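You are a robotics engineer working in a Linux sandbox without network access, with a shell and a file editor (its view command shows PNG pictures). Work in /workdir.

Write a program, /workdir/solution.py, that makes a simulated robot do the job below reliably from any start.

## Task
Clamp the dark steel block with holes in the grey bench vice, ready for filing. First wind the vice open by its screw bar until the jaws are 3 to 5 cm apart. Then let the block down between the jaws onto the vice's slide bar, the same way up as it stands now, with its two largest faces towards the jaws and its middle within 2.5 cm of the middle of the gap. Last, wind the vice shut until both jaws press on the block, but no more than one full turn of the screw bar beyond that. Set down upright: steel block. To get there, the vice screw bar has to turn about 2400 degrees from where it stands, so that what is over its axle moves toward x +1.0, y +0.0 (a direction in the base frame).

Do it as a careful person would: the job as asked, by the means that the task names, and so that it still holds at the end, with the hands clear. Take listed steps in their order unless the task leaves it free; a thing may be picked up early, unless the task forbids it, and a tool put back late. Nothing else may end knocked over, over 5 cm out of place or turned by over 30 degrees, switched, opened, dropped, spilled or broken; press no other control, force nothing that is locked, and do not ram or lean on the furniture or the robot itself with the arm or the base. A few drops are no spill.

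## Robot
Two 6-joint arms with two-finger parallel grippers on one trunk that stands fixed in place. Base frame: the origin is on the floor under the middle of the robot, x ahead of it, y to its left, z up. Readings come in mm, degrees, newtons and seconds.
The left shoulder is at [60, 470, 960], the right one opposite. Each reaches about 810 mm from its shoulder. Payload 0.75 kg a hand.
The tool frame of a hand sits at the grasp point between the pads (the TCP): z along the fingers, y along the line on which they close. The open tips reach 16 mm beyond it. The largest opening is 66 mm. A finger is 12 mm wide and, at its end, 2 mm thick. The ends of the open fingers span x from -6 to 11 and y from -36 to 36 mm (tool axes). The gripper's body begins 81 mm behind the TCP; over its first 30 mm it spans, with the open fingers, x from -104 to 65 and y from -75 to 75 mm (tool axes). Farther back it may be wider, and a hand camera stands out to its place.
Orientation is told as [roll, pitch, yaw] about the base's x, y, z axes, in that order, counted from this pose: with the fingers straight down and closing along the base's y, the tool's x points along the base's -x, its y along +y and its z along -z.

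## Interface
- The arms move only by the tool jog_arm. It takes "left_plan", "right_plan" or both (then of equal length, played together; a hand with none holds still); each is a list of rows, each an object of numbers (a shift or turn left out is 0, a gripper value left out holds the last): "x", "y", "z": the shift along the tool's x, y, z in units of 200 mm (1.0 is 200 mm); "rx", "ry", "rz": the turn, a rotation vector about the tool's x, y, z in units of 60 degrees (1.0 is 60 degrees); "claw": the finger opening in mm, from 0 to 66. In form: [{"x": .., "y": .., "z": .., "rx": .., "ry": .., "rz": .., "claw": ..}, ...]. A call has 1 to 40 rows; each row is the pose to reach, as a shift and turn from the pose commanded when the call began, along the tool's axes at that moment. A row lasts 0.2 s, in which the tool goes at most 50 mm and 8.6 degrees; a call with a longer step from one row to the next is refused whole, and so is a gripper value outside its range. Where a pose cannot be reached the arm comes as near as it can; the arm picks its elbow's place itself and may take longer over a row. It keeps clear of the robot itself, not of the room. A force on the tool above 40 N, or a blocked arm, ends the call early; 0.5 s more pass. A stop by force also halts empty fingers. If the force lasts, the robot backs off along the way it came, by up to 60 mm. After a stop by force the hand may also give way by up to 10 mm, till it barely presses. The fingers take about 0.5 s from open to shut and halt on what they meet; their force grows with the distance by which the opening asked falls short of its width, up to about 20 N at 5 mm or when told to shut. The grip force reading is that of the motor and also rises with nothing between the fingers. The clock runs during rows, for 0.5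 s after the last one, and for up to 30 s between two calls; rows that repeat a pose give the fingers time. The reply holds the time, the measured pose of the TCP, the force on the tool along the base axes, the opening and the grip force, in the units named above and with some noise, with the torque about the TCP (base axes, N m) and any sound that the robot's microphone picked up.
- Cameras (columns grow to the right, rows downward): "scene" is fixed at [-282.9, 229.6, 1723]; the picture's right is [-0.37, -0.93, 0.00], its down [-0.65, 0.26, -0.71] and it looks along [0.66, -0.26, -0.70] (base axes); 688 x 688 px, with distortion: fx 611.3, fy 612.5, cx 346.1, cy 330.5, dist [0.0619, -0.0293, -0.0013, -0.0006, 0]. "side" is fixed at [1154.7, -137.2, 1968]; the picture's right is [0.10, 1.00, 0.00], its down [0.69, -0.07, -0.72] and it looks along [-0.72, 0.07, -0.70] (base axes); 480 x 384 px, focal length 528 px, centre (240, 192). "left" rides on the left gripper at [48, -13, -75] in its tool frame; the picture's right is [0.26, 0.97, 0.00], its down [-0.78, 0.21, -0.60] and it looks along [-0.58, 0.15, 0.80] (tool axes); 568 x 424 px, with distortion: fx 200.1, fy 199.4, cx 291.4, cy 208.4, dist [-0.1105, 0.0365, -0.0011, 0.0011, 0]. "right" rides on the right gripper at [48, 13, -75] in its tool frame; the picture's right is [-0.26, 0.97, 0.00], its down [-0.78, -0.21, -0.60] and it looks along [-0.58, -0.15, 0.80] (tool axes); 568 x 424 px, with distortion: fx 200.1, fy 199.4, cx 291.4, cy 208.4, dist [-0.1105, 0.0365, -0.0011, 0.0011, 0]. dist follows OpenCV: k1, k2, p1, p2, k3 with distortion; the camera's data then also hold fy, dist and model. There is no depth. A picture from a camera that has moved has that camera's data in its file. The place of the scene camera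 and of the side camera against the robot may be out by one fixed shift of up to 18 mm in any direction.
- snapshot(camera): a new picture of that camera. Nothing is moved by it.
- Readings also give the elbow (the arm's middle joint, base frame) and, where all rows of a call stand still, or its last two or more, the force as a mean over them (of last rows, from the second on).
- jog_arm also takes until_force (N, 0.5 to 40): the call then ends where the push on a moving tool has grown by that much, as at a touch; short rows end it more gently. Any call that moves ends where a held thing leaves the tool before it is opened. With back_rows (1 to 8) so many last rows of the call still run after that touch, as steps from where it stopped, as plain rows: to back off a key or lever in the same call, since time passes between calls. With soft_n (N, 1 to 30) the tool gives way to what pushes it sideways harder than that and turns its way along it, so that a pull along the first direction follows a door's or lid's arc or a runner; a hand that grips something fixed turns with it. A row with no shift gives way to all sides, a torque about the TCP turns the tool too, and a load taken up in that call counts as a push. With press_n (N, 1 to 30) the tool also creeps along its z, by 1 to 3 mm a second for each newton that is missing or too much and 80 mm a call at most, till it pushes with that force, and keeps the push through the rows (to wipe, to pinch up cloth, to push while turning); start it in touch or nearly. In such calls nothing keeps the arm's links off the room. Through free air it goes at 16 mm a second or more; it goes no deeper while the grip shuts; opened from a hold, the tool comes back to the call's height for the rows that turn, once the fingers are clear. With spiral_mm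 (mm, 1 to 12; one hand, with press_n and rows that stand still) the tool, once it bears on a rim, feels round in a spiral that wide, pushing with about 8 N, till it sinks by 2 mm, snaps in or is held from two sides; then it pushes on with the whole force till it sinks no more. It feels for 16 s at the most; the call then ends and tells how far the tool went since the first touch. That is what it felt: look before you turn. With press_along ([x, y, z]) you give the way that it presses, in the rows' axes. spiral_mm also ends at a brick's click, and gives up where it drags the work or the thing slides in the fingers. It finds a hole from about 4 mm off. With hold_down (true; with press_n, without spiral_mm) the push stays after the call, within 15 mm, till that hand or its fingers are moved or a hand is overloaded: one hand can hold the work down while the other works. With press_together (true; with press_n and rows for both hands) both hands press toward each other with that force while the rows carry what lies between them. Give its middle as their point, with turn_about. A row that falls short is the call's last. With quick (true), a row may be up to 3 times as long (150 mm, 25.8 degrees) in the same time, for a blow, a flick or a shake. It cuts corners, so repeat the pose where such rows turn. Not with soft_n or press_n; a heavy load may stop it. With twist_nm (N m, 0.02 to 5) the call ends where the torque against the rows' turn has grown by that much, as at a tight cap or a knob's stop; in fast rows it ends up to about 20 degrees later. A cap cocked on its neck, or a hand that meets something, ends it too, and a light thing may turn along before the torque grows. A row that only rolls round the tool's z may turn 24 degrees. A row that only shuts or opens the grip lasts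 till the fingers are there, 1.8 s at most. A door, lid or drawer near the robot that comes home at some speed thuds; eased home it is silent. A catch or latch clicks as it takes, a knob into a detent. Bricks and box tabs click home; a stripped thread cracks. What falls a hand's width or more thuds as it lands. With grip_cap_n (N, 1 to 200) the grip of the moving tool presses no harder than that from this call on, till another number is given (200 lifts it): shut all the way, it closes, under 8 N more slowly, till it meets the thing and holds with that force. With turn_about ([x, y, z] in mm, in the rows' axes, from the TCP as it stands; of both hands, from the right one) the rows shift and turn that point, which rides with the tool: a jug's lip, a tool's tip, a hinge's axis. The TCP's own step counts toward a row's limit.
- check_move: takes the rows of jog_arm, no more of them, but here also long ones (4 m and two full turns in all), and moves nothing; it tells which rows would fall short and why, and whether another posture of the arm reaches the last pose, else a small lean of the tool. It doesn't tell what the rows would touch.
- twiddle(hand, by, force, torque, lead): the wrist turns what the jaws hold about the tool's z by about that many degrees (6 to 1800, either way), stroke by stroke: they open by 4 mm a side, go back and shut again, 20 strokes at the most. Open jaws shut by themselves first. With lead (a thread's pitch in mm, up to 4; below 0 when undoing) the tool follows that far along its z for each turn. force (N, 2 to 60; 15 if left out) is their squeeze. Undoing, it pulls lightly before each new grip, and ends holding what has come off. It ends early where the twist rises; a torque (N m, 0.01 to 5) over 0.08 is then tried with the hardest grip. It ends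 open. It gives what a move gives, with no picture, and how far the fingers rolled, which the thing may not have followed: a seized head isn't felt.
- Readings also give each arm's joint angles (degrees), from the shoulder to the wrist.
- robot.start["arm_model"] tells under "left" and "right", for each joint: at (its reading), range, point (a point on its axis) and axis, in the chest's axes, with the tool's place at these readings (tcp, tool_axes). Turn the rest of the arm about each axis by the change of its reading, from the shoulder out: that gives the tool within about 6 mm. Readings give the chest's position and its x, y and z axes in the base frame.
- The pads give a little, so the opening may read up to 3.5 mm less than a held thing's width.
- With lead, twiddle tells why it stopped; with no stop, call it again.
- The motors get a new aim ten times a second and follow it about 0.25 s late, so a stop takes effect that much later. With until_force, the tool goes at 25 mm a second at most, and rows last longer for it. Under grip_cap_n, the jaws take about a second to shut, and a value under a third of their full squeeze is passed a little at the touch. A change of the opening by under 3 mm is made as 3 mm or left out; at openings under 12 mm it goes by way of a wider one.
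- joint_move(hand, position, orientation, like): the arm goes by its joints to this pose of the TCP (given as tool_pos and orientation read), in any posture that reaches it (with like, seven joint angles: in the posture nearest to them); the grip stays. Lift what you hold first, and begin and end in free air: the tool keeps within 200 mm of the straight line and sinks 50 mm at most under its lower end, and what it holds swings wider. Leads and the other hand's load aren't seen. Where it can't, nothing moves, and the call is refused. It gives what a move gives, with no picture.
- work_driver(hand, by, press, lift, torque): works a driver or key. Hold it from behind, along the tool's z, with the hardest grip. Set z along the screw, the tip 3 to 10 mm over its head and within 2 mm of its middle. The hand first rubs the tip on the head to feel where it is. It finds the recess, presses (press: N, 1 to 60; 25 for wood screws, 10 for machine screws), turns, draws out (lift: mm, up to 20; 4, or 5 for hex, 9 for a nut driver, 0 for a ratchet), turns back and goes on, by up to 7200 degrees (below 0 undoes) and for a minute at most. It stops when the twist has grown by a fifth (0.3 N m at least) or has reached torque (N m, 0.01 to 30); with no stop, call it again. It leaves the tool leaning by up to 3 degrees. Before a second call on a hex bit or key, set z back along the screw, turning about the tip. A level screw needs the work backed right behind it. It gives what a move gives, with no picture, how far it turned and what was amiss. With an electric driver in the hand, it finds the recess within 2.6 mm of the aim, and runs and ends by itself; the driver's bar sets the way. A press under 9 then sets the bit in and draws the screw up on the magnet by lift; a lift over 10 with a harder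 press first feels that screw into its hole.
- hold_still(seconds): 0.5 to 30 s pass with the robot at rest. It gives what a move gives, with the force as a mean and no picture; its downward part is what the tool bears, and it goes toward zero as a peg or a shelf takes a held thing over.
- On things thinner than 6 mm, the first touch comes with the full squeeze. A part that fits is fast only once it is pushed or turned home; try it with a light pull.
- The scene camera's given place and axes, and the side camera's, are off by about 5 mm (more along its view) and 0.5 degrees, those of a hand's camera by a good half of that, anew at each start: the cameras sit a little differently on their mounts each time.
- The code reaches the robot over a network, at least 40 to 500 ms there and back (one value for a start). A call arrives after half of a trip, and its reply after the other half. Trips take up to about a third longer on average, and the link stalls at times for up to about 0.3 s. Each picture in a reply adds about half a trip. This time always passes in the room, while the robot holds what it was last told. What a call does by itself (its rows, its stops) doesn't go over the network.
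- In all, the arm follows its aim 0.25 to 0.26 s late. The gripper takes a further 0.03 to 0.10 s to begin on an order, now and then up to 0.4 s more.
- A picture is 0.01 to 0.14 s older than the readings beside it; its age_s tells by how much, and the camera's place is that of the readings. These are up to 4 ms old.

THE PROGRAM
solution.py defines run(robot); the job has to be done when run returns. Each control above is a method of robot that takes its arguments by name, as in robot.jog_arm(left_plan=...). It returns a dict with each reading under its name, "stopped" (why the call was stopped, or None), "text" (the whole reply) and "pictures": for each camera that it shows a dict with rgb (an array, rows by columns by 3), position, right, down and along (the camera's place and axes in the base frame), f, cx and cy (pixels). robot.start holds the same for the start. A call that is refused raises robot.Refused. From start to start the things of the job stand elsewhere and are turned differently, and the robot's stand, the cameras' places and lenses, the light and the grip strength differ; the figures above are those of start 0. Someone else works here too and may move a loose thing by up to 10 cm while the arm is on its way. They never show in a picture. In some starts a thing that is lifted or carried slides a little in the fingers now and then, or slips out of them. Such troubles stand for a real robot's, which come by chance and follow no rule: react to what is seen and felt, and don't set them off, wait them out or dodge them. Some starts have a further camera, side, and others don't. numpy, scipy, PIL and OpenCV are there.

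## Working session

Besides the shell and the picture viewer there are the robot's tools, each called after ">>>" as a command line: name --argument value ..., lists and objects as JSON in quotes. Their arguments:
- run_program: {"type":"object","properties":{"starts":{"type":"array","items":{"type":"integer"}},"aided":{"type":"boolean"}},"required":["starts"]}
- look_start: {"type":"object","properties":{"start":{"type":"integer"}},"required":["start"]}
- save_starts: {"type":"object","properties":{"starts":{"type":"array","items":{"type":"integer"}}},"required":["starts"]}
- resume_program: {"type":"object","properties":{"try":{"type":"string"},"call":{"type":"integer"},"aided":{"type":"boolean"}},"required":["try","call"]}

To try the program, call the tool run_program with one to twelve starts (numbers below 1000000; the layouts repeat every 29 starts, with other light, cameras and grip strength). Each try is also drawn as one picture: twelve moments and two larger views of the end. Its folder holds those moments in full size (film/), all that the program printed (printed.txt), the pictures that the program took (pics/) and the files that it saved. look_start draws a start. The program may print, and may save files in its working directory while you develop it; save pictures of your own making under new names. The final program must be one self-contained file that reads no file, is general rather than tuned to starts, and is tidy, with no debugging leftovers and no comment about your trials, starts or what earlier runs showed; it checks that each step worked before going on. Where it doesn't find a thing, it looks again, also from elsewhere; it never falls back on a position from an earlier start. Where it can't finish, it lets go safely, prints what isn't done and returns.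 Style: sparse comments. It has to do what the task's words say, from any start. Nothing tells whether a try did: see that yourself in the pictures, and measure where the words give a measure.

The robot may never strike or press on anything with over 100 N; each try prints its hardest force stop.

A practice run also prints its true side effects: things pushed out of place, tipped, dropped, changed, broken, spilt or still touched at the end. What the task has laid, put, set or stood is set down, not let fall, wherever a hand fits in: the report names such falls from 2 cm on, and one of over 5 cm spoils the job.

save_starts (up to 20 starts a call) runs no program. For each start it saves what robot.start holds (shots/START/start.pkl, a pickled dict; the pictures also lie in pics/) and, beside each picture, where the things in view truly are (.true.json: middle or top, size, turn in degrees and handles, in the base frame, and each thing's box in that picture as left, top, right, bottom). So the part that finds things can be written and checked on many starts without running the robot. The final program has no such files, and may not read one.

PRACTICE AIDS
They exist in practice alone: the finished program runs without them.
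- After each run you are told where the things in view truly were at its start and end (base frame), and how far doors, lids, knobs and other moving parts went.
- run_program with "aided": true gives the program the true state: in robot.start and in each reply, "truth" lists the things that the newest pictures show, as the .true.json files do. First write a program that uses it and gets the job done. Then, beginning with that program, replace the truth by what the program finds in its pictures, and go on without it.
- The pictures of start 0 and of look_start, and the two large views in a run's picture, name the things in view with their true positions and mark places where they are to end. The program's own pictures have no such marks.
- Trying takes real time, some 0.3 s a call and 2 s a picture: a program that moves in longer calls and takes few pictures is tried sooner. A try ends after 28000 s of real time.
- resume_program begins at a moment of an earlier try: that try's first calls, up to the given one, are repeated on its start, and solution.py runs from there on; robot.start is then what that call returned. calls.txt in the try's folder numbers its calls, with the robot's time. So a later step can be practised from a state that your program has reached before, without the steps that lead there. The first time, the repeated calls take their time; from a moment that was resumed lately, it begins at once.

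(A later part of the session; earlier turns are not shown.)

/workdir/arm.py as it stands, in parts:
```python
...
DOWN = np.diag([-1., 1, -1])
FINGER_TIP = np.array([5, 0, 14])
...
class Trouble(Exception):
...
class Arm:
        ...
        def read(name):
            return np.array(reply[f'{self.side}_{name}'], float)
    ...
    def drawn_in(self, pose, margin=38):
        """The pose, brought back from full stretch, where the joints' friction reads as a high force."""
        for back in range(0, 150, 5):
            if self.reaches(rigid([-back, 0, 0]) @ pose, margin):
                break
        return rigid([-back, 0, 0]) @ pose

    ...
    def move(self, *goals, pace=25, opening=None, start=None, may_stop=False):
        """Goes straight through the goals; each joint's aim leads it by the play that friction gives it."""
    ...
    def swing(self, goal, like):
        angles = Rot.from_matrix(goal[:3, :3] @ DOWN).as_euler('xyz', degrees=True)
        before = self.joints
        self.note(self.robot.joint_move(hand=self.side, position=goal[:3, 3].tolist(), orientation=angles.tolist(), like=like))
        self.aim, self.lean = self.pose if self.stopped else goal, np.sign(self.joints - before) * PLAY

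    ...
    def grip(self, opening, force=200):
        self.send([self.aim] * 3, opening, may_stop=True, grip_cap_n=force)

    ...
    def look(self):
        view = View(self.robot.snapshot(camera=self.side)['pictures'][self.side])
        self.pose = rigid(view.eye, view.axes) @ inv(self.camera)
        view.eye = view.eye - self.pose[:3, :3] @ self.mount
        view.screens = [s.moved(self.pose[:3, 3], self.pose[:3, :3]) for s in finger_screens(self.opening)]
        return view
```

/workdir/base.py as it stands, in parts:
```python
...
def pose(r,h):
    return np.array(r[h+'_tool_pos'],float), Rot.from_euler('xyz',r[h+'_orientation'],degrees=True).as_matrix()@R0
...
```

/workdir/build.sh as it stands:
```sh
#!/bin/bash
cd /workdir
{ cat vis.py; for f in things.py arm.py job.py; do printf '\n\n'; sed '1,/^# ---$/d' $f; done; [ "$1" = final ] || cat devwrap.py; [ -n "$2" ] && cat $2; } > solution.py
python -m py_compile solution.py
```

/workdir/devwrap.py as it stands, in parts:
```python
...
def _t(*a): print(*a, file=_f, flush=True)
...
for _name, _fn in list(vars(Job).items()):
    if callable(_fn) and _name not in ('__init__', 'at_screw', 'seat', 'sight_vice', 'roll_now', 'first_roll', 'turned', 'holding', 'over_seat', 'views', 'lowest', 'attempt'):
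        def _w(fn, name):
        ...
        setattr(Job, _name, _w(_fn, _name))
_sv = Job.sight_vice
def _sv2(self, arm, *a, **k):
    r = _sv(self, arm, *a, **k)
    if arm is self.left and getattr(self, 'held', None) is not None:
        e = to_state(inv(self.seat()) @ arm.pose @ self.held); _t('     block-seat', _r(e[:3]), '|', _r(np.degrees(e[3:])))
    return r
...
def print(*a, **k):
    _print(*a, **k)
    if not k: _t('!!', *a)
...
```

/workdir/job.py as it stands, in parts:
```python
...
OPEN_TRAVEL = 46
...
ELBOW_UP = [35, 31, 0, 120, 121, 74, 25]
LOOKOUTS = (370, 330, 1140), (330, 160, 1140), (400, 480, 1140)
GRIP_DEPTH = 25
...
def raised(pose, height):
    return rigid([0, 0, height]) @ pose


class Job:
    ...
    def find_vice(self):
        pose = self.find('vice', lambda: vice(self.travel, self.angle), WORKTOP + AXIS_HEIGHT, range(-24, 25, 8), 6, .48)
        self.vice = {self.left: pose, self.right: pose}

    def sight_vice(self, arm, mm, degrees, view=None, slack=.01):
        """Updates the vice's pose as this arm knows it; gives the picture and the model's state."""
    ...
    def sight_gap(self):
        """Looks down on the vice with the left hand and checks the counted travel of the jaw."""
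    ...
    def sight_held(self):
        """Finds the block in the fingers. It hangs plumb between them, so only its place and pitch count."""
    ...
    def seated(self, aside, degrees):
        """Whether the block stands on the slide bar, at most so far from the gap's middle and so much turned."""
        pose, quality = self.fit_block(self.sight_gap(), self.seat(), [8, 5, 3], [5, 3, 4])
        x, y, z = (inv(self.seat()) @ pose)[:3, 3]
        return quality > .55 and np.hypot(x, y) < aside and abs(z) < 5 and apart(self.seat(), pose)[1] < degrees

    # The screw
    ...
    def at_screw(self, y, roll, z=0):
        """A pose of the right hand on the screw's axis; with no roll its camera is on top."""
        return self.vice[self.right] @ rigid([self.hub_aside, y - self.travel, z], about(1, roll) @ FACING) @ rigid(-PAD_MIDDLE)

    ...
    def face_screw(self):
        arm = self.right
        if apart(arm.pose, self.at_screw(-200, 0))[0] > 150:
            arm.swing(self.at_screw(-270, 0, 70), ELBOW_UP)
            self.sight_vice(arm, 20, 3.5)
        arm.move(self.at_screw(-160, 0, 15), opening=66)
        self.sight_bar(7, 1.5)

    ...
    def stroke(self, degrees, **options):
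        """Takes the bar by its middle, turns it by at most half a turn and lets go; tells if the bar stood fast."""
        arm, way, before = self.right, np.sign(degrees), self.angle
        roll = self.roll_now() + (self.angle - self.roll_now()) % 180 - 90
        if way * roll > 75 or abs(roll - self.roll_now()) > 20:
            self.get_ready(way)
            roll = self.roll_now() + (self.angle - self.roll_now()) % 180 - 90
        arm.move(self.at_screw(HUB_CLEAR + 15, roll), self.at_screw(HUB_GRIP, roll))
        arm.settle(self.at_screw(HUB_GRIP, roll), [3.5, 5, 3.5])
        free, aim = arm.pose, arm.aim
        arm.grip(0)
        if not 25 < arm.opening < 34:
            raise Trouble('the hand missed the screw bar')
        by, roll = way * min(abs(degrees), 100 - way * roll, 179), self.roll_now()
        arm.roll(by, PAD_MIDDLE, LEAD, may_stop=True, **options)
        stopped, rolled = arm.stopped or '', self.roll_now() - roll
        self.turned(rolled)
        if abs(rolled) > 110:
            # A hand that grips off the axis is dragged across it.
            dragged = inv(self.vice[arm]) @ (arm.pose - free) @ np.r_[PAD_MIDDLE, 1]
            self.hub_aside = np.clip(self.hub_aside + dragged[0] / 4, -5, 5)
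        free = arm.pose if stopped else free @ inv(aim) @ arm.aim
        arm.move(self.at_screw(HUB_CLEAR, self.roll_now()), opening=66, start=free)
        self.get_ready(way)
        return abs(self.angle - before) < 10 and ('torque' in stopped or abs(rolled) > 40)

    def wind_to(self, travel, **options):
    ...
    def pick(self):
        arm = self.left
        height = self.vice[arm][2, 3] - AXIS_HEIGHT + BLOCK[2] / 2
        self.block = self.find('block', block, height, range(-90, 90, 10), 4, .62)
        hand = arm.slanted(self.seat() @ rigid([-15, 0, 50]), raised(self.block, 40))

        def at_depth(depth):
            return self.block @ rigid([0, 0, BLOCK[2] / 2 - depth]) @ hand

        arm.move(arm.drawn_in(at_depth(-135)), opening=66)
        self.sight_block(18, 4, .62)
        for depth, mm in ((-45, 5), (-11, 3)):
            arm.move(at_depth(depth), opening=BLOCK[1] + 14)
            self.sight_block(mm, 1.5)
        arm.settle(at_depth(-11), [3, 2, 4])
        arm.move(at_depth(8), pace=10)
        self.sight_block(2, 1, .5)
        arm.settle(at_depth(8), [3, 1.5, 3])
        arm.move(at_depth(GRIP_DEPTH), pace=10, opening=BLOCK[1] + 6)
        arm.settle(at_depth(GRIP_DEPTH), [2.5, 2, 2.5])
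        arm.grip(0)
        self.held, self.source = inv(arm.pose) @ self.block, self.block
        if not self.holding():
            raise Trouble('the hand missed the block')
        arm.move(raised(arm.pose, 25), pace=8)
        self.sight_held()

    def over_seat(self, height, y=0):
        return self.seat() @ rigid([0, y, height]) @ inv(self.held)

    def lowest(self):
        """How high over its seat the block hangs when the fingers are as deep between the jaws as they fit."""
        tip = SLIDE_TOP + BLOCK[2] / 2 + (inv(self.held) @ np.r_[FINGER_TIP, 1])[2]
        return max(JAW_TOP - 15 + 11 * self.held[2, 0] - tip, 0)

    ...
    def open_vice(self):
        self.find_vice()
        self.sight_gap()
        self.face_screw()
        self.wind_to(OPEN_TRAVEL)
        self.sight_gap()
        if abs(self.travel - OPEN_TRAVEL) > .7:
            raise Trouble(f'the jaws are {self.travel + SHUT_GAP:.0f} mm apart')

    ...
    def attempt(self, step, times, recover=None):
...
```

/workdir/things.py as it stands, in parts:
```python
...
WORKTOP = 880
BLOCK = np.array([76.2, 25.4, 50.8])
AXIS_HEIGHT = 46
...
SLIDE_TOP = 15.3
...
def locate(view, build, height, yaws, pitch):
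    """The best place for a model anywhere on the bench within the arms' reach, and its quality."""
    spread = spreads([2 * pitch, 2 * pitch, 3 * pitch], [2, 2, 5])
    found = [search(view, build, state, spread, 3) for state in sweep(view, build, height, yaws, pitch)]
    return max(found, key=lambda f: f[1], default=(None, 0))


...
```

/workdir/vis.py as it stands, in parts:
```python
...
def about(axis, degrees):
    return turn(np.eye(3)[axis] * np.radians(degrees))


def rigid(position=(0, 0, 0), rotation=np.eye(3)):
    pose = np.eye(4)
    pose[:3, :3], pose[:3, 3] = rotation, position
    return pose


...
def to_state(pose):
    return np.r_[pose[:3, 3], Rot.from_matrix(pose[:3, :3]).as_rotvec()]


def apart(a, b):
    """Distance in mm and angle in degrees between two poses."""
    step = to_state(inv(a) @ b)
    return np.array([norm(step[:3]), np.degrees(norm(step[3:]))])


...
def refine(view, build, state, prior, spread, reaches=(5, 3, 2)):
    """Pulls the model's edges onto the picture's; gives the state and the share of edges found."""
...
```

View /workdir/runs/020_start57/film.png

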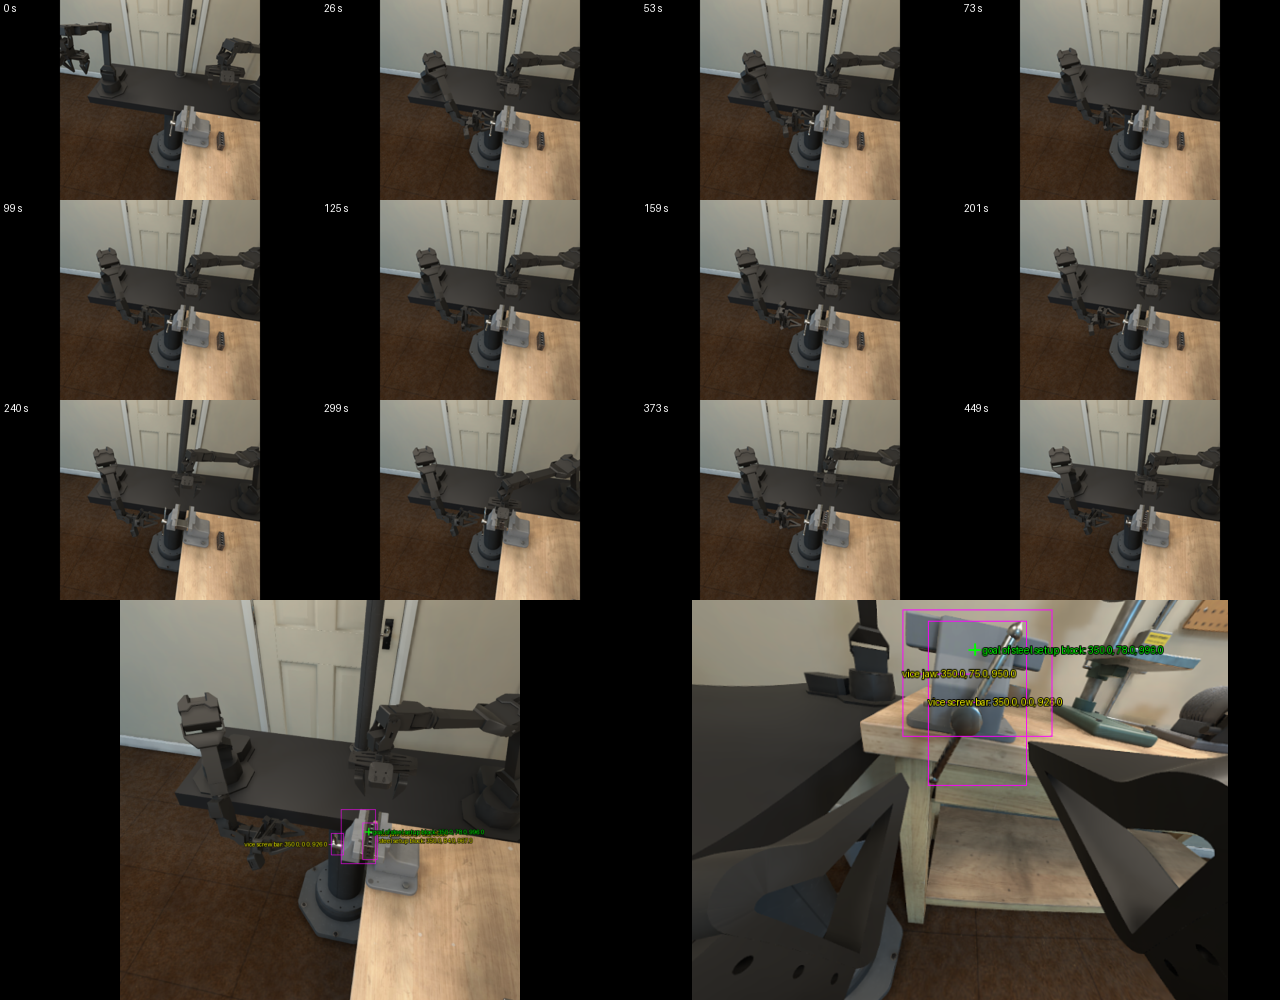

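```bash
cd /workdir && cat > x7.py <<'EOF'
def _run(robot):
    P = robot.start.setdefault('pictures', {})
    for c in ('left', 'right', 'scene'):
        if c not in P: P[c] = robot.snapshot(camera=c)['pictures'][c]
    job = Job(robot); job.travel = 46.; job.angle = 2759.6; arm = job.left
    job.find_vice(); job.sight_gap()
    def truth(): return [(t['centre'], t['tilt'], t['yaw']) for t in robot.snapshot(camera='scene')['truth'] if 'block' in t['name']]
    find, carry, n = job.find, job.carry, [0, 0]
    def f(name, *a):
        p = find(name, *a); n[0] += 1
        print('find', n[0], to_state(p)[:3].round(), np.degrees(to_state(p)[5]).round(), truth())
        return rigid([50, 70, 0]) @ p if n[0] == 1 else p
    def c():
        n[1] += 1
        if n[1] == 1:
            print('drop'); arm.grip(40); arm.grip(0)
        elif n[1] == 4:
            high = arm.drawn_in(job.over_seat(95, 45))
            arm.move(arm.drawn_in(raised(arm.pose, high[2, 3] - arm.pose[2, 3])), high)
            job.source = rigid([40, 60, 0]) @ job.source @ rigid(rotation=about(2, 50))
            raise Trouble('fake 1')
        elif n[1] in (5, 6): raise Trouble('fake')
        elif n[1] == 7:
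            job.source = job.source @ rigid(rotation=about(2, -125))
            arm.move(raised(job.source @ inv(job.held), 40))
            raise Trouble('fake 2')
        elif n[1] in (8, 9): raise Trouble('fake')
        carry()
    job.find, job.carry = f, c
    print(job.attempt(job.load_vice, 6, job.stand_clear), truth())
EOF
./build.sh dev x7.py
```

```text
(no output)
```

>>> resume_program --try "020_start57" --call 127 --aided true

```text
start 57: the program ran to its end; ended at 523 s after 80 calls; force stops 0; side effects: block was dropped, not set down; picture: runs/021_start57/film.png
truly, at the start (base frame, mm): vice screw bar middle [350.0, 23.0, 926.0], turned to -0.0 degrees (shut 0.0, open 200.0); steel setup block middle [393.0, 273.0, 905.0], turned 0.0 degrees; vice jaw middle [350.0, 98.0, 950.0], slid to -0.0 (shut 0.0, open 80.0)
truly, at the end (base frame, mm): vice screw bar middle [350.0, -23.0, 926.0], turned to 2759.6 degrees (shut 0.0, open 200.0); steel setup block middle [391.0, 296.0, 893.0], turned -50.0 degrees; vice jaw middle [350.0, 52.0, 950.0], slid to 46.0 (shut 0.0, open 80.0); wood scrap middle [513.0, 557.0, 893.0], turned -120.0 degrees; scrap tin middle [530.0, 548.0, 910.0], turned -90.0 degrees; wood scrap middle [531.0, 529.0, 893.0], turned 0.0 degrees; wood scrap middle [547.0, 558.0, 893.0], turned 120.0 degrees; drill chuck middle [770.0, 398.0, 1227.0], turned to 0.0 degrees (shut 0.0, open 360.0); drill quill middle [770.0, 398.0, 1296.0], slid to -0.0 (shut 0.0, open 54.0)
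truly, parts that move: vice screw bar turns from 0 (shut) to 200 (open) degrees: -0 at the start, -0 to 2759.6 on the way, 2759.6 at the end; vice jaw slides from 0 (shut) to 80 (open) mm: -0 at the start, -0 to 46 on the way, 46 at the end; drill chuck turns from 0 (shut) to 360 (open) degrees: 0 at the start, 0 to 0 on the way, 0 at the end; left machine bench drawer slides from 0 (shut) to 425 (open) mm: 0 at the start, 0 to 0 on the way, 0 at the end; drill quill slides from 0 (shut) to 54 (open) mm: -0 at the start, -0 to -0 on the way, -0 at the end
find 1 [382. 274. 901.] 0.0 [([393.0, 273.0, 905.0], 0, 0.0)]
Trouble: the block is not where it was expected
find 2 [382. 274. 901.] -0.0 [([393.0, 273.0, 905.0], 0, 0.0)]
drop
Trouble: stopped in row 14 (left hand): the held thing left the tool; the commanded pose is now the measured one
Trouble: the block is not in the hand
Trouble: the block is not in the hand
Trouble: the block was not brought between the jaws
seated False travel 46.00
Trouble: the block was not found
seated False travel 46.00
Trouble: the block was not found
seated False travel 46.00
Trouble: the block was not found
seated False travel 46.00
Trouble: the block was not found
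False [([391.0, 296.0, 893.0], 90, -50.0)]
real 378 cpu 194
```

```bash
cd /workdir && python - <<'EOF'
def sub(path, old, new):
    s = open(path).read()
    assert s.count(old) == 1, (path, old, s.count(old))
    open(path, 'w').write(s.replace(old, new))
sub('job.py', "dragged[0] / 4, -5, 5)", "dragged[0] / 4, -8, 8)")
sub('job.py', '''        arm.move(raised(arm.pose, 25), pace=8)
        self.sight_held()

''', '''        arm.move(raised(arm.pose, 25), pace=8)
        self.sight_held()
        if self.grip_depth() < GRIP_DEPTH - 10:
            raise Trouble('the block hangs too low in the fingers')

    def grip_depth(self):
        return BLOCK[2] / 2 - (inv(self.held) @ np.r_[FINGER_TIP, 1])[2]

''')
sub('job.py', '''        tip = SLIDE_TOP + BLOCK[2] / 2 + (inv(self.held) @ np.r_[FINGER_TIP, 1])[2]
''', '''        tip = SLIDE_TOP + BLOCK[2] - self.grip_depth()
''')
sub('devwrap.py', "'attempt')", "'attempt', 'grip_depth')")
sub('x7.py', "print('drop'); arm.grip(40); arm.grip(0)", "print('drop'); arm.grip(40); arm.move(raised(arm.pose, 25)); arm.grip(0)")
EOF
./build.sh dev x7.py; awk '/> pick/{f=1} f' runs/021_start57/trace.txt | cut -c1-200 | grep -v '^> sight' | sed "s/\[('vice screw', [0-9.]*), //" | head -70
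```

```text
> pick
> find 901.5 4 0.6
6 snap scene ('steel setu', ([393.0, 273.0, 905.0], 0.0, 0)), ('vice jaw', 46.0)]
  fit006 block q=0.85 at 381.6 274.2 900.6 | 0.6 0.4 0.0 |   d -0.4 0.2 -0.9 | 0.6 0.4 0.0 | 
  fit007 block q=0.79 at 390.8 270.6 914.2 | 0.8 -0.4 -0.8 |   d -19.2 0.6 12.6 | 0.8 -0.4 9.2 | 
7 snap scene ('steel setu', ([393.0, 273.0, 905.0], 0.0, 0)), ('vice jaw', 46.0)]
!! find 1 [382. 274. 901.] 0.0 [([393.0, 273.0, 905.0], 0, 0.0)]
8 jog_a l 15 t267 433.5 342.9 1072.6 | -1.2 0.4 -0.1 | F -17 4 -11 | T -0.02 -0.44 0.08 | o 66.0 0.1  
     miss(tool) 3.1 -1.3 2.4 | 1.2 0.4 0.1
9 snap left ('steel setu', ([393.0, 273.0, 905.0], 0.0, 0)), ('vice jaw', 46.0)]
  fit008 block q=0.54 at 420.9 260.9 909.8 | -4.2 0.4 1.7 |   d -10.6 -83.3 9.2 | -4.2 0.4 1.7 | 
!! Trouble: the block is not where it was expected
> stand_clear
10 jog_a l 6 t270 433.0 343.5 1097.5 | -1.2 0.5 0.0 | F -17 5 -12 | T -0.03 -0.46 -0.03 | o 66.0 0.1  
     miss(tool) 0.8 0.4 0.3 | 0.1 0.0 -0.1
11 jog_a r 5 t271 345.8 -143.5 933.5 | 92.0 56.2 2.2 | F 12 6 -11 | T -0.40 0.06 -0.20 | o 66.0 0.0  
     miss(tool) 5.8 4.1 -2.6 | -0.4 1.0 -0.9
> load_vice
> pick
> find 901.5 4 0.6
12 snap scene ('steel setu', ([393.0, 273.0, 905.0], 0.0, 0)), ('vice jaw', 46.0)]
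  fit009 block q=0.86 at 381.9 274.0 901.2 | 0.7 0.4 -0.0 |   d -0.1 0.0 -0.3 | 0.7 0.4 -0.0 | 
  fit010 block q=0.80 at 391.0 270.5 914.4 | 0.9 -0.4 -0.8 |   d -19.0 0.5 12.9 | 0.9 -0.4 9.2 | 
13 snap scene ('steel setu', ([393.0, 273.0, 905.0], 0.0, 0)), ('vice jaw', 46.0)]
!! find 2 [382. 274. 901.] -0.0 [([393.0, 273.0, 905.0], 0, 0.0)]
14 jog_a l 6 t282 387.7 274.1 1079.2 | 0.0 -0.5 -0.5 | F 17 -9 9 | T 0.15 0.46 -0.03 | o 66.0 0.1  
     miss(tool) -0.8 0.1 -3.6 | 0.0 -0.5 0.5
15 snap left ('steel setu', ([393.0, 273.0, 905.0], 0.0, 0)), ('vice jaw', 46.0)]
  fit011 block q=0.90 at 387.1 263.0 904.0 | 0.1 0.9 1.6 |   d 5.2 -11.1 2.8 | 0.1 0.9 1.6 | 
16 jog_a l 6 t285 393.9 260.4 986.4 | 0.3 0.8 1.4 | F 3 -2 8 | T 0.31 0.37 -0.02 | o 39.0 0.0  
     miss(tool) -0.4 -2.7 2.0 | -0.2 -0.1 0.2
17 snap left ('steel setu', ([393.0, 273.0, 905.0], 0.0, 0)), ('vice jaw', 46.0)]
  fit012 block q=0.92 at 388.6 268.3 903.7 | -0.3 1.0 2.6 |   d 1.4 5.3 -0.3 | -0.3 0.1 1.0 | 
18 jog_a l 4 t287 395.8 267.1 954.6 | -0.4 1.4 2.7 | F 3 -3 7 | T 0.32 0.37 0.02 | o 39.0 0.1  
     miss(tool) -1.3 -1.7 -0.6 | 0.2 0.4 -0.1
19 snap left ('steel setu', ([393.0, 273.0, 905.0], 0.0, 0)), ('vice jaw', 46.0)]
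  fit013 block q=0.86 at 389.8 270.2 904.6 | -0.3 1.3 2.9 |   d 1.2 1.9 0.9 | -0.0 0.3 0.2 | 
20 jog_a l 2 t289 395.3 271.2 954.5 | -0.5 1.1 2.7 | F 15 -9 3 | T 0.18 0.43 0.07 | o 39.0 0.0  
     miss(tool) 0.6 0.5 0.4 | 0.2 -0.2 0.2
21 jog_a l 3 t290 395.4 269.1 936.4 | 0.0 1.3 2.8 | F 4 -1 7 | T 0.13 0.46 0.00 | o 39.0 0.0  
     miss(tool) 0.2 -1.5 -0.5 | -0.3 -0.0 0.1
22 snap left ('steel setu', ([393.0, 273.0, 905.0], 0.0, 0)), ('vice jaw', 46.0)]
  fit014 block q=0.77 at 390.3 271.6 904.6 | -0.4 1.2 2.9 |   d 0.5 1.4 -0.0 | -0.1 -0.2 0.1 | 
23 jog_a l 2 t292 396.3 272.1 935.8 | -0.5 1.3 3.2 | F 14 -9 1 | T 0.24 0.21 -0.02 | o 39.0 0.1  
     miss(tool) -0.4 -0.0 0.0 | 0.1 0.1 -0.3
24 jog_a l 4 t293 395.6 272.0 918.9 | -0.4 1.2 2.9 | F 3 -1 6 | T 0.14 0.43 0.08 | o 31.0 0.0  
     miss(tool) -0.0 0.0 -0.0 | 0.0 0.0 0.0
25 jog_a l 3 t295 395.5 271.8 918.6 | -0.3 1.1 2.8 | F 2 0 9 | T -0.04 0.42 0.04 | o 25.2 33.2  
26 jog_a l 5 t296 393.5 273.2 938.1 | 0.0 1.7 2.7 | F -0 -1 -15 | T -0.19 -0.46 0.01 | o 25.0 33.6  
     miss(tool) 1.8 1.5 5.5 | -0.3 0.6 0.1
27 snap left ('steel setu', ([391.0, 275.0, 925.0], 0.0, 2)), ('vice jaw', 46.0)]
  fit015 block q=0.70 at 389.1 274.4 923.7 | 0.5 1.4 2.7 |   d 0.8 1.3 -0.3 | 0.5 -0.5 -0.1 | 
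     held 4.0 1.4 14.4 | 0.0 -0.4 0.0
     slant -0.4
!! drop
28 jog_a l 3 t299 395.3 272.9 944.3 | -0.3 1.0 2.7 | F 0 -0 -10 | T -0.28 -0.36 0.02 | o 40.0 0.0  
29 jog_a l 3 t300 395.4 272.7 945.4 | -0.4 0.9 2.7 | F 3 -2 -1 | T 0.09 0.06 -0.02 | o 25.0 33.3  
> carry
30 jog_a l 14 t304 352.8 119.1 1069.3 | -1.5 2.9 1.6 | F -0 1 -1 | T -0.13 0.06 -0.02 | o 0.0 24.7 stopped in row 14 (left hand): the held thing left the tool; the commanded pose is now the measured o
!! Trouble: stopped in row 14 (left hand): the held thing left the tool; the commanded pose is now the measured one
> carry
!! Trouble: the block is not in the hand
> carry
!! Trouble: the block is not in the hand
!! Trouble: the block was not brought between the jaws
> stand_clear
31 jog_a l 6 t306 353.1 118.2 1091.3 | -1.2 3.2 1.5 | F -16 19 -14 | T -0.28 -0.38 0.06 | o 29.0 0.0  
     miss(tool) -0.4 -0.8 3.0 | -0.3 0.3 0.1
> load_vice
> seated 20 30
```

>>> resume_program --try "020_start57" --call 127 --aided true

```text
start 57: the program ran to its end; ended at 468 s after 109 calls; force stops 0; side effects: none; picture: runs/022_start57/film.png
truly, at the start (base frame, mm): vice screw bar middle [350.0, 23.0, 926.0], turned to -0.0 degrees (shut 0.0, open 200.0); steel setup block middle [393.0, 273.0, 905.0], turned 0.0 degrees; vice jaw middle [350.0, 98.0, 950.0], slid to -0.0 (shut 0.0, open 80.0)
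truly, at the end (base frame, mm): vice screw bar middle [350.0, -23.0, 926.0], turned to 2759.6 degrees (shut 0.0, open 200.0); steel setup block middle [349.0, 67.0, 967.0], turned 0.0 degrees; vice jaw middle [350.0, 52.0, 950.0], slid to 46.0 (shut 0.0, open 80.0)
truly, parts that move: vice screw bar turns from 0 (shut) to 200 (open) degrees: -0 at the start, -0 to 2759.6 on the way, 2759.6 at the end; vice jaw slides from 0 (shut) to 80 (open) mm: -0 at the start, -0 to 46 on the way, 46 at the end; drill chuck turns from 0 (shut) to 360 (open) degrees: 0 at the start, 0 to 0 on the way, 0 at the end; left machine bench drawer slides from 0 (shut) to 425 (open) mm: 0 at the start, 0 to 0 on the way, 0 at the end
find 1 [382. 274. 901.] 0.0 [([393.0, 273.0, 905.0], 0, 0.0)]
Trouble: the block is not where it was expected
find 2 [382. 274. 901.] -0.0 [([393.0, 273.0, 905.0], 0, 0.0)]
drop
Trouble: the block is not in the hand
Trouble: the block is not in the hand
Trouble: the block is not in the hand
Trouble: the block was not brought between the jaws
seated False travel 46.00
find 3 [378. 282. 900.] 2.0 [([390.0, 280.0, 905.0], 0, 2.0)]
Trouble: fake 1
Trouble: fake
Trouble: fake
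Trouble: the block was not brought between the jaws
seated False travel 46.00
find 4 [417. 338. 902.] 52.0 [([429.0, 336.0, 905.0], 0, 51.0)]
Trouble: fake 2
Trouble: fake
Trouble: fake
Trouble: the block was not brought between the jaws
seated False travel 46.00
find 5 [416. 340. 902.] -74.0 [([427.0, 338.0, 905.0], 0, -74.0)]
seated True travel 46.00
True [([349.0, 67.0, 967.0], 0, 0.0)]
real 253 cpu 76
```

```bash
cd /workdir && tail -52 runs/022_start57/trace.txt | cut -c1-200 | grep -v '^> sight' | sed "s/\[('vice screw', [0-9.]*), //"
```

```text
  fit044 vice q=0.72 at 342.3 88.5 928.5 | -2.5 2.3 1.1 | 46.0 2759.9  d 3.3 -2.8 6.6 | -0.5 -0.5 0.0 | 0.0 0.3
     block-seat -1.9 47.6 89.6 | 0.9 -1.1 -0.2
94 jog_a l 7 t432 326.8 71.3 1064.5 | -2.4 3.0 1.2 | F -16 22 -19 | T -0.34 -0.36 0.01 | o 25.0 32.7  
     miss(tool) -1.8 0.8 0.5 | -0.1 -0.2 -0.1
95 snap left ('steel setu', ([323.0, 71.0, 1047.0], 0.0, 1)), ('vice jaw', 46.0)]
  fit045 block q=0.81 at 319.1 71.6 1047.5 | -0.7 1.8 1.4 |   d 0.2 0.1 -0.2 | 1.6 -0.3 0.1 | 
     held 6.4 1.3 17.7 | 0.0 -1.2 0.0
  fit046 vice q=0.69 at 341.1 91.0 925.4 | -2.3 2.6 1.2 | 46.0 2759.3  d -1.2 2.5 -3.0 | 0.2 0.3 0.0 | 0.0 -0.3
     block-seat -27.9 -0.8 79.3 | -0.0 -0.8 0.1
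96 jog_a l 7 t436 353.0 70.5 1017.6 | -2.5 3.9 1.1 | F 2 -5 4 | T 0.41 0.18 -0.02 | o 25.0 33.0  
     miss(tool) -0.5 -0.2 -0.3 | 0.2 0.1 -0.0
97 snap left ('steel setu', ([348.0, 70.0, 1000.0], 0.0, 0)), ('vice jaw', 46.0)]
  fit047 block q=0.80 at 344.9 71.0 1000.7 | 0.2 3.3 1.1 |   d -0.3 0.4 0.3 | 2.6 0.6 -0.1 | 
     fit-seat -0.0 -0.1 33.8 | 2.5 0.7 0.1
     held 6.7 1.7 17.5 | 0.0 -0.6 0.0
  fit048 vice q=0.56 at 343.6 92.1 927.0 | -2.5 2.6 1.6 | 46.0 2759.9  d 2.5 1.1 1.6 | -0.2 0.0 0.5 | 0.0 0.3
     block-seat -2.7 -1.3 32.0 | 0.1 0.6 -0.4
98 jog_a l 3 t438 356.3 72.5 1001.4 | -2.1 3.2 1.6 | F 17 -22 4 | T 0.22 0.34 -0.07 | o 25.0 32.8  
     miss(tool) -1.8 1.6 2.6 | -0.4 -0.1 -0.1
99 jog_a l 2 t440 355.2 72.3 1002.2 | -2.2 3.5 1.9 | F -1 3 -14 | T -0.30 -0.39 0.00 | o 25.0 32.6  
     miss(tool) -0.7 1.4 1.8 | -0.2 0.2 -0.4
100 snap left ('steel setu', ([350.0, 72.0, 984.0], 0.0, 0)), ('vice jaw', 46.0)]
  fit049 block q=0.81 at 347.5 72.7 985.1 | 0.1 2.7 2.0 |   d 0.1 -0.1 -0.1 | 2.4 -0.2 0.0 | 
     fit-seat 0.7 1.0 16.5 | 2.6 -0.0 0.4
     held 6.6 1.6 17.6 | 0.0 -0.9 0.0
  fit050 vice q=0.60 at 344.4 92.0 927.2 | -3.2 2.4 1.7 | 46.0 2759.8  d 0.9 -0.1 0.1 | -0.7 -0.3 0.0 | 0.0 0.2
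     block-seat 0.1 0.5 16.1 | 0.9 0.2 0.4
> let_down
101 jog_a l 3 t442 353.4 69.9 1007.3 | -2.7 3.5 1.7 | F 8 -8 -5 | T -0.05 0.00 -0.07 | o 25.5 3.4  
102 hold_ l 0 t458 352.7 68.5 1015.4 | -3.8 2.8 1.6 | F 4 -5 -1 | T 0.01 -0.13 -0.01 | o 0.0 0.1  
103 snap left ('steel setu', ([349.0, 67.0, 967.0], 0.0, 0)), ('vice jaw', 46.0)]
  fit051 block q=0.84 at 345.6 66.7 967.9 | -0.8 0.9 1.9 |   d -1.6 -5.6 -9.1 | 2.4 -1.5 0.3 | 
     fit-seat -1.3 -4.5 -1.4 | 2.4 -1.5 0.3
104 jog_a l 3 t460 352.6 68.5 1015.9 | -3.9 2.8 1.6 | F 4 -4 -3 | T -0.34 -0.24 0.00 | o 26.0 0.0  
105 jog_a l 3 t461 352.3 68.5 1016.3 | -3.9 2.8 1.5 | F 3 -5 -3 | T -0.35 -0.23 0.03 | o 29.0 0.0  
106 jog_a l 10 t464 338.0 75.2 1052.0 | -2.3 3.5 1.5 | F -1 2 -10 | T -0.31 -0.37 0.02 | o 29.0 0.1  
     miss(tool) -1.1 0.6 7.3 | -0.8 0.2 0.0
> seated 20 30
107 jog_a l 5 t466 297.2 78.3 1098.8 | -0.3 -10.1 1.9 | F 12 -20 9 | T -0.44 -0.13 -0.15 | o 66.0 0.1  
     miss(tool) -0.3 0.6 -2.0 | 0.2 -0.1 -0.3
108 snap left ('steel setu', ([349.0, 67.0, 967.0], 0.0, 0)), ('vice jaw', 46.0)]
  fit052 vice q=0.77 at 338.6 90.5 921.8 | -2.1 2.9 1.1 | 45.9 2759.4  d -5.8 -1.5 -5.3 | 1.0 0.5 -0.6 | -0.1 -0.2
  fit053 block q=0.83 at 340.5 63.2 962.7 | -2.7 2.1 0.8 |   d -0.6 -5.9 -0.5 | -0.6 -0.8 -0.2 | 
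     fit-seat -0.7 -5.9 -0.8 | -0.6 -0.8 -0.3
!! seated True travel 46.00
109 snap scene ('steel setu', ([349.0, 67.0, 967.0], 0.0, 0)), ('vice jaw', 46.0)]
!! True [([349.0, 67.0, 967.0], 0, 0.0)]
!! real 253 cpu 76
```

```bash
cd /workdir && python - <<'EOF'
import pickle, json
for s in range(40):
    d=pickle.load(open(f'shots/{s}/start.pkl','rb'))
    T = {t['name']: t for t in json.load(open(f'shots/{s}/pics/000_scene.true.json'))['things']}
    print(s, 'side' in d['pictures'], d['left_tool_pos'], d['right_tool_pos'], T['vice jaw']['centre'][:2], d['chest position'])
EOF
grep -l 'out of reach\|itself' runs/019*/texts.txt runs/020*/texts.txt; grep -h 'out of reach\|itself' runs/019*/texts.txt runs/020*/texts.txt | cut -c1-250 | sort | uniq -c | head -20
```

```text
0 True [268.4, 231.5, 1161.5] [300.3, -470.0, 1158.9] [350.0, 98.0] [-0.0, 0.1, 960.1]
1 True [310.4, 281.2, 1161.5] [300.4, -469.9, 1158.6] [400.0, 98.0] [-0.0, 0.0, 960.1]
2 True [289.7, 204.5, 1161.1] [300.5, -470.1, 1158.1] [400.0, 48.0] [-0.1, 0.2, 960.1]
3 True [313.8, 369.1, 1161.6] [300.2, -469.7, 1158.4] [350.0, 148.0] [0.1, 0.2, 959.8]
4 True [272.9, 226.5, 1161.4] [300.1, -470.8, 1158.3] [450.0, 98.0] [0.0, -0.0, 959.9]
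5 True [267.9, 232.0, 1161.5] [300.5, -469.7, 1158.3] [400.0, 98.0] [0.0, 0.1, 960.1]
6 True [253.3, 333.6, 1196.4] [300.6, -470.4, 1158.4] [400.0, 148.0] [-0.1, -0.2, 960.0]
7 True [276.9, 221.9, 1188.8] [300.7, -470.1, 1158.4] [400.0, 98.0] [-0.0, -0.0, 959.8]
8 True [309.2, 344.8, 1161.7] [300.5, -469.7, 1158.8] [400.0, 98.0] [0.0, -0.1, 960.0]
9 True [266.0, 233.4, 1186.1] [300.5, -470.4, 1158.1] [400.0, 148.0] [0.1, -0.2, 960.0]
10 True [324.4, 305.8, 1160.9] [300.4, -470.3, 1158.4] [350.0, 98.0] [-0.0, 0.0, 960.0]
11 True [288.6, 206.1, 1161.5] [300.3, -469.9, 1158.7] [400.0, 48.0] [0.0, 0.0, 959.9]
12 True [297.0, 295.4, 1161.9] [300.6, -470.4, 1158.4] [400.0, 98.0] [0.0, 0.1, 960.2]
13 True [311.7, 280.0, 1161.9] [300.4, -469.9, 1158.1] [400.0, 48.0] [0.1, -0.1, 960.0]
14 True [318.7, 347.0, 1161.9] [300.5, -470.3, 1158.1] [400.0, 98.0] [-0.1, 0.0, 960.0]
15 True [267.6, 322.4, 1190.6] [300.3, -470.1, 1158.2] [350.0, 98.0] [0.0, 0.1, 960.1]
16 True [294.8, 196.8, 1161.6] [300.4, -469.9, 1158.8] [450.0, 48.0] [0.1, 0.0, 959.9]
17 True [271.0, 227.9, 1161.1] [300.7, -470.0, 1158.4] [400.0, 98.0] [-0.0, -0.2, 959.9]
18 True [271.1, 228.6, 1161.6] [300.4, -469.8, 1158.1] [450.0, 98.0] [0.3, 0.0, 960.0]
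19 True [261.4, 125.9, 1160.6] [276.5, -88.4, 1160.6] [450.0, 48.0] [-0.1, -0.0, 960.1]
20 True [273.0, 225.7, 1161.6] [300.3, -469.9, 1158.5] [350.0, 98.0] [0.0, 0.0, 960.0]
21 True [279.4, 218.8, 1161.9] [300.4, -470.2, 1158.6] [400.0, 48.0] [-0.1, 0.0, 960.1]
22 True [287.2, 207.2, 1160.6] [300.5, -470.4, 1158.3] [400.0, 48.0] [0.1, 0.1, 959.8]
23 True [287.6, 343.5, 1199.8] [300.7, -469.7, 1158.3] [400.0, 148.0] [-0.0, 0.0, 959.9]
24 True [337.3, 390.2, 1161.6] [300.4, -470.3, 1158.3] [400.0, 148.0] [0.0, 0.2, 959.9]
25 True [308.7, 173.3, 1160.0] [300.7, -470.5, 1158.1] [400.0, 48.0] [-0.1, 0.1, 960.0]
26 True [308.0, 336.7, 1194.3] [300.7, -470.1, 1158.5] [450.0, 98.0] [-0.0, -0.0, 960.1]
27 True [287.3, 304.7, 1162.0] [300.3, -470.1, 1158.4] [400.0, 98.0] [-0.2, -0.0, 960.1]
28 True [286.8, 208.9, 1160.8] [300.8, -470.0, 1158.1] [350.0, 98.0] [0.2, 0.0, 960.0]
29 True [300.3, 344.3, 1162.1] [300.4, -470.0, 1158.7] [350.0, 98.0] [0.0, -0.0, 959.9]
30 True [270.8, 229.6, 1161.6] [300.3, -469.8, 1158.7] [400.0, 98.0] [0.1, -0.1, 960.2]
31 True [304.1, 288.6, 1194.0] [300.5, -470.0, 1158.4] [400.0, 48.0] [-0.0, 0.1, 959.8]
32 True [289.3, 442.5, 1162.1] [300.4, -469.7, 1158.4] [350.0, 148.0] [-0.1, 0.2, 959.9]
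33 True [297.1, 295.7, 1161.7] [300.1, -470.8, 1158.5] [450.0, 98.0] [-0.1, -0.1, 960.0]
34 True [281.0, 216.1, 1161.6] [300.4, -469.7, 1158.4] [400.0, 98.0] [-0.1, 0.1, 959.9]
35 True [286.9, 305.6, 1161.0] [300.4, -470.2, 1158.3] [400.0, 148.0] [-0.1, -0.2, 960.0]
36 True [303.7, 288.9, 1162.0] [300.5, -470.0, 1158.5] [400.0, 98.0] [-0.1, 0.1, 960.0]
37 True [300.7, 291.3, 1161.4] [300.4, -469.4, 1158.9] [400.0, 98.0] [-0.1, -0.1, 960.0]
38 True [294.0, 297.8, 1190.5] [300.5, -470.4, 1158.0] [400.0, 148.0] [-0.1, 0.2, 959.9]
39 True [304.3, 288.1, 1193.4] [300.5, -470.2, 1158.4] [350.0, 98.0] [-0.0, -0.0, 960.1]
runs/019_start28/texts.txt
runs/019_start7/texts.txt
runs/020_start56/texts.txt
      5 right hand out of reach, approached as far as the arm can: row 1 (row 1: the arm can't take that pose from this posture; short by 0.0 mm and 3.0 degrees)
      1 right hand out of reach, approached as far as the arm can: row 1 (row 1: the arm can't take that pose from this posture; short by 0.0 mm and 4.0 degrees)
```

```bash
cd /workdir && for d in 019_start28 019_start7 020_start56; do python - <<EOF
import re
t = open('runs/$d/texts.txt').read()
for blk in re.split(r'^(?=\d+ \w+ \{)', t, flags=re.M)[1:]:
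    if 'out of reach' in blk:
        n = blk.split()[0]; print('$d', blk[:170]); print([l for l in blk.splitlines() if 'right_joint' in l or 'allow' in l])
        L = open('runs/$d/trace.txt').read().splitlines()
        i = [k for k, l in enumerate(L) if l.startswith(n + ' ')][0]
        print('\n'.join(l[:150] for l in L[i-4:i+4]))
EOF
done 2>&1 | head -70
```

```text
019_start28 75 jog_arm {'right_plan': [[0.0, 0.0, 0.0, 0.0, -0.0, -0.0, 66.0], [-0.02, -0.069, -0.12, 0.016, -0.006, -0.041, 66.0], [-0.029, -0.065, -0.224, 0.016, -0.008, -0.057, 66
['right_joint angles: [41.5, 36.0, 0.0, 108.5, 124.7, 69.9, 122.6]', "right joints allow a turn about the tool's z of: [50.0, -290.0]"]
72 jog_a r 4 t191 357.2 -4.6 928.6 | 91.1 6.9 0.1 | F -10 -10 6 | T 0.30 -0.06 0.23 | o 66.0 0.1  
     miss(tool) 0.2 0.6 0.5 | 0.1 -0.3 -0.2
73 jog_a r 3 t193 357.6 -4.2 928.3 | 91.2 6.9 0.1 | F -11 -13 8 | T -0.72 0.04 -0.23 | o 29.1 31.1  
74 jog_a r 12 t196 351.4 -5.7 928.8 | -91.7 -4.0 -177.9 | F -6 -17 4 | T -0.05 -0.31 0.25 | o 29.1 31.2  
75 jog_a r 4 t198 351.1 -6.2 929.0 | -91.7 -4.2 -177.7 | F -0 -0 -1 | T 0.07 0.03 -0.01 | o 66.0 0.1  
76 jog_a r 3 t200 355.4 -49.0 925.2 | -92.1 -1.8 -177.5 | F 11 9 -10 | T -0.36 0.04 -0.29 | o 66.0 0.1  
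     miss(tool) 2.1 2.1 0.0 | 0.7 -2.3 -2.2
> get_ready 1.0
019_start7 42 jog_arm {'right_plan': [[0.0, -0.0, 0.0, 0.0, -0.0, -0.0, 66.0], [0.002, -0.069, -0.123, 0.012, -0.001, -0.039, 66.0], [-0.014, -0.063, -0.227, 0.009, -0.003, -0.052, 
['right_joint angles: [39.3, 41.0, 0.0, 97.2, 119.4, 66.5, 108.3]', "right joints allow a turn about the tool's z of: [60.0, -280.0]"]
39 jog_a r 4 t112 404.4 9.2 926.8 | 90.1 -14.6 0.0 | F -11 -10 6 | T 0.25 -0.08 0.29 | o 65.9 0.1  
     miss(tool) -2.6 1.7 1.0 | -0.2 -0.3 -0.5
40 jog_a r 3 t114 404.6 9.6 926.9 | 90.1 -14.4 0.0 | F -9 -9 5 | T -0.05 0.06 -0.22 | o 29.1 26.5  
41 jog_a r 12 t117 394.2 9.2 923.5 | -90.0 17.1 -177.8 | F -8 -16 2 | T 0.14 -0.35 0.36 | o 29.3 27.4  
42 jog_a r 4 t120 393.9 9.1 924.5 | -90.2 17.1 -177.7 | F -4 -2 1 | T 0.08 -0.03 0.02 | o 65.9 0.2  
43 jog_a r 3 t121 399.0 -35.0 921.4 | -90.1 19.0 -177.6 | F 12 10 -10 | T -0.29 0.05 -0.35 | o 65.9 0.1  
     miss(tool) -0.3 2.2 0.8 | 1.0 -2.0 -1.9
> get_ready 1.0
019_start7 61 jog_arm {'right_plan': [[-0.0, 0.0, -0.0, -0.0, -0.0, -0.0, 66.0], [-0.022, -0.073, -0.123, 0.016, -0.006, -0.046, 66.0], [-0.032, -0.071, -0.228, 0.018, -0.009, -0.06
['right_joint angles: [38.6, 40.5, 0.0, 98.2, 119.7, 66.9, 130.0]', "right joints allow a turn about the tool's z of: [40.0, -300.0]"]
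58 jog_a r 4 t154 402.3 3.7 922.8 | 89.7 8.0 -0.3 | F -10 -10 6 | T 0.24 -0.12 0.34 | o 65.9 0.0  
     miss(tool) -0.3 0.0 1.1 | 0.2 -0.4 0.2
59 jog_a r 3 t156 403.6 4.4 924.7 | 90.0 8.1 -0.3 | F -6 -8 7 | T -0.55 0.05 -0.25 | o 29.1 27.2  
60 jog_a r 12 t159 397.0 3.5 925.6 | -90.3 -4.5 -178.4 | F -9 -15 7 | T -0.18 -0.35 0.17 | o 29.3 27.1  
61 jog_a r 4 t161 397.0 2.8 925.6 | -90.4 -5.1 -178.3 | F -0 0 1 | T -0.23 -0.05 -0.11 | o 65.9 0.1  
62 jog_a r 3 t163 400.0 -41.4 919.6 | -91.0 -2.4 -178.1 | F 12 10 -10 | T -0.32 0.06 -0.34 | o 65.9 0.0  
     miss(tool) 2.2 3.5 -0.1 | 1.0 -1.8 -2.1
> get_ready 1.0
019_start7 89 jog_arm {'right_plan': [[0.0, 0.0, 0.0, 0.0, 0.0, 0.0, 66.0], [-0.007, -0.066, -0.122, 0.012, -0.002, -0.04, 66.0], [-0.019, -0.059, -0.226, 0.01, -0.003, -0.055, 66.0
['right_joint angles: [37.1, 39.5, 0.0, 100.3, 118.0, 68.5, 115.4]', "right joints allow a turn about the tool's z of: [60.0, -290.0]"]
86 jog_a r 4 t218 402.3 -9.3 925.6 | 89.9 -6.7 0.4 | F -11 -10 6 | T 0.25 -0.06 0.33 | o 65.9 0.0  
     miss(tool) -0.5 1.7 0.6 | -0.1 -0.1 -0.2
87 jog_a r 3 t219 403.1 -8.7 925.6 | 89.9 -6.6 0.2 | F -9 -10 6 | T -0.07 0.10 -0.30 | o 29.1 26.8  
88 jog_a r 12 t223 395.3 -10.0 924.8 | -90.1 9.4 -177.8 | F -7 -14 4 | T 0.14 -0.27 0.27 | o 29.3 27.3  
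89 jog_a r 4 t225 395.0 -10.4 925.1 | -90.1 9.3 -177.7 | F -4 -3 1 | T -0.20 -0.06 -0.12 | o 65.9 0.0  
90 jog_a r 3 t226 399.2 -54.9 920.5 | -90.0 11.3 -177.6 | F 12 9 -11 | T -0.31 0.03 -0.28 | o 65.9 0.0  
     miss(tool) 0.3 3.1 -0.9 | 0.6 -1.8 -1.9
> get_ready 1.0
019_start7 110 jog_arm {'right_plan': [[0.0, 0.0, 0.0, -0.0, 0.0, 0.0, 66.0], [0.006, -0.063, -0.123, 0.015, 0.003, -0.039, 66.0], [-0.007, -0.054, -0.228, 0.017, 0.003, -0.053, 66.
['right_joint angles: [36.1, 39.2, 0.0, 101.0, 116.6, 69.4, 103.8]', "right joints allow a turn about the tool's z of: [70.0, -280.0]"]
107 jog_a r 4 t266 402.8 -17.0 926.7 | 89.7 -18.6 0.8 | F -11 -10 6 | T 0.25 -0.06 0.33 | o 65.9 0.0  
     miss(tool) -1.1 2.5 1.3 | 0.2 -0.0 -0.4
108 jog_a r 3 t268 403.3 -16.6 926.8 | 89.6 -18.3 0.9 | F -13 -12 6 | T 0.00 0.10 -0.27 | o 29.1 26.7  
109 jog_a r 12 t271 395.3 -17.9 923.5 | -89.8 21.2 -177.1 | F -9 -16 4 | T -0.44 -0.34 -0.18 | o 29.3 26.6  
110 jog_a r 4 t274 395.0 -18.3 923.9 | -89.8 21.1 -176.9 | F -4 -2 0 | T -0.15 -0.07 -0.13 | o 65.9 0.1  
111 jog_a r 3 t275 401.4 -62.8 919.0 | -90.4 22.9 -177.0 | F 12 9 -9 | T -0.31 0.00 -0.34 | o 65.9 0.0  
     miss(tool) 0.5 4.2 -0.5 | 1.3 -2.0 -1.7
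> get_ready 1.0
020_start56 221 jog_arm {'right_plan': [[0.0, 0.0, 0.0, 0.0, 0.0, -0.0, 66.0], [0.063, 0.017, -0.117, -0.0, 0.01, 0.018, 66.0], [0.053, 0.013, -0.218, 0.002, 0.006, 0.046, 66.0], [0.
['right_joint angles: [37.7, 39.9, 0.0, 100.1, 121.9, 67.3, 18.8]', "right joints allow a turn about the tool's z of: [150.0, -190.0]"]
218 jog_a r 4 t430 400.0 -7.9 931.3 | -91.4 18.5 178.8 | F -11 -12 5 | T 0.19 -0.10 0.30 | o 65.9 0.1  
     miss(tool) 1.2 -3.8 -0.8 | 0.4 0.2 0.1
219 jog_a r 3 t431 402.0 -7.9 926.6 | -90.9 18.2 178.9 | F -11 -10 5 | T -0.28 -0.05 -0.42 | o 29.3 25.1  
220 jog_a r 19 t437 403.5 -6.5 926.3 | 94.1 74.9 3.1 | F -13 -12 5 | T 0.16 0.66 0.32 | o 30.4 25.1  
221 jog_a r 4 t439 403.4 -6.6 926.0 | 94.1 75.8 3.2 | F -4 -1 2 | T -0.16 -0.01 -0.14 | o 65.7 0.0  
222 jog_a r 3 t440 403.1 -46.8 923.8 | 94.2 79.3 3.5 | F 12 11 -12 | T -0.26 0.01 -0.29 | o 65.7 0.0  
     miss(tool) -1.9 0.7 -0.2 | 0.1 -0.1 4.4
> get_ready
```

```bash
cd /workdir && python - <<'EOF'
def sub(path, old, new):
    s = open(path).read()
    assert s.count(old) == 1, (path, old, s.count(old))
    open(path, 'w').write(s.replace(old, new))
sub('job.py', '''        arm = self.right
        if apart(arm.pose, self.at_screw(-200, 0))[0] > 150:
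            arm.swing(self.at_screw(-270, 0, 70), ELBOW_UP)
            self.sight_vice(arm, 20, 3.5)
''', '''        arm, far = self.right, self.at_screw(-270, 0, 70)
        if apart(arm.pose, self.at_screw(-200, 0))[0] > 170:
            arm.swing(far, ELBOW_UP)
        else:
            arm.move(far, opening=66)
        self.sight_vice(arm, 20, 3.5)
''')
sub('job.py', '''        self.sight_gap()
        self.face_screw()
        self.wind_to(OPEN_TRAVEL)
''', '''        self.face_screw()
        self.sight_gap()
        self.wind_to(OPEN_TRAVEL)
''')
s = open('devwrap.py').read()
s = s.replace("    r = _sv(self, arm, *a, **k)\n", "    r = _sv(self, arm, *a, **k)\n    if arm is self.right: _t(f'  fit999 refined q={_q[0]:.2f}')\n")
s = s.replace("_sv = Job.sight_vice\n", "_q = [0]; _refine = refine\ndef refine(*a, **k):\n    r = _refine(*a, **k); _q[0] = r[1]; return r\n_sv = Job.sight_vice\n")
open('devwrap.py', 'w').write(s)
EOF
cat > x8.py <<'EOF'
def _run(robot):
    job = Job(robot); arm = job.left
    T = {t['name']: t['centre'] for t in robot.start['truth']}
    print(T['vice jaw'], T['steel setup block'])
    for place in LOOKOUTS:
        arm.move(rigid(place, DOWN), opening=66)
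        view = arm.look()
        sv, qv = locate(view, vice, WORKTOP + AXIS_HEIGHT, range(-24, 25, 8), 6)
        sb, qb = locate(view, block, WORKTOP + 25.4, range(-90, 90, 10), 4)
        print(place, 'vice', None if sv is None else sv[:3].round(), round(qv, 2), 'block', None if sb is None else sb[:3].round(), round(qb, 2))
EOF
./build.sh dev x8.py
```

```text
(no output)
```

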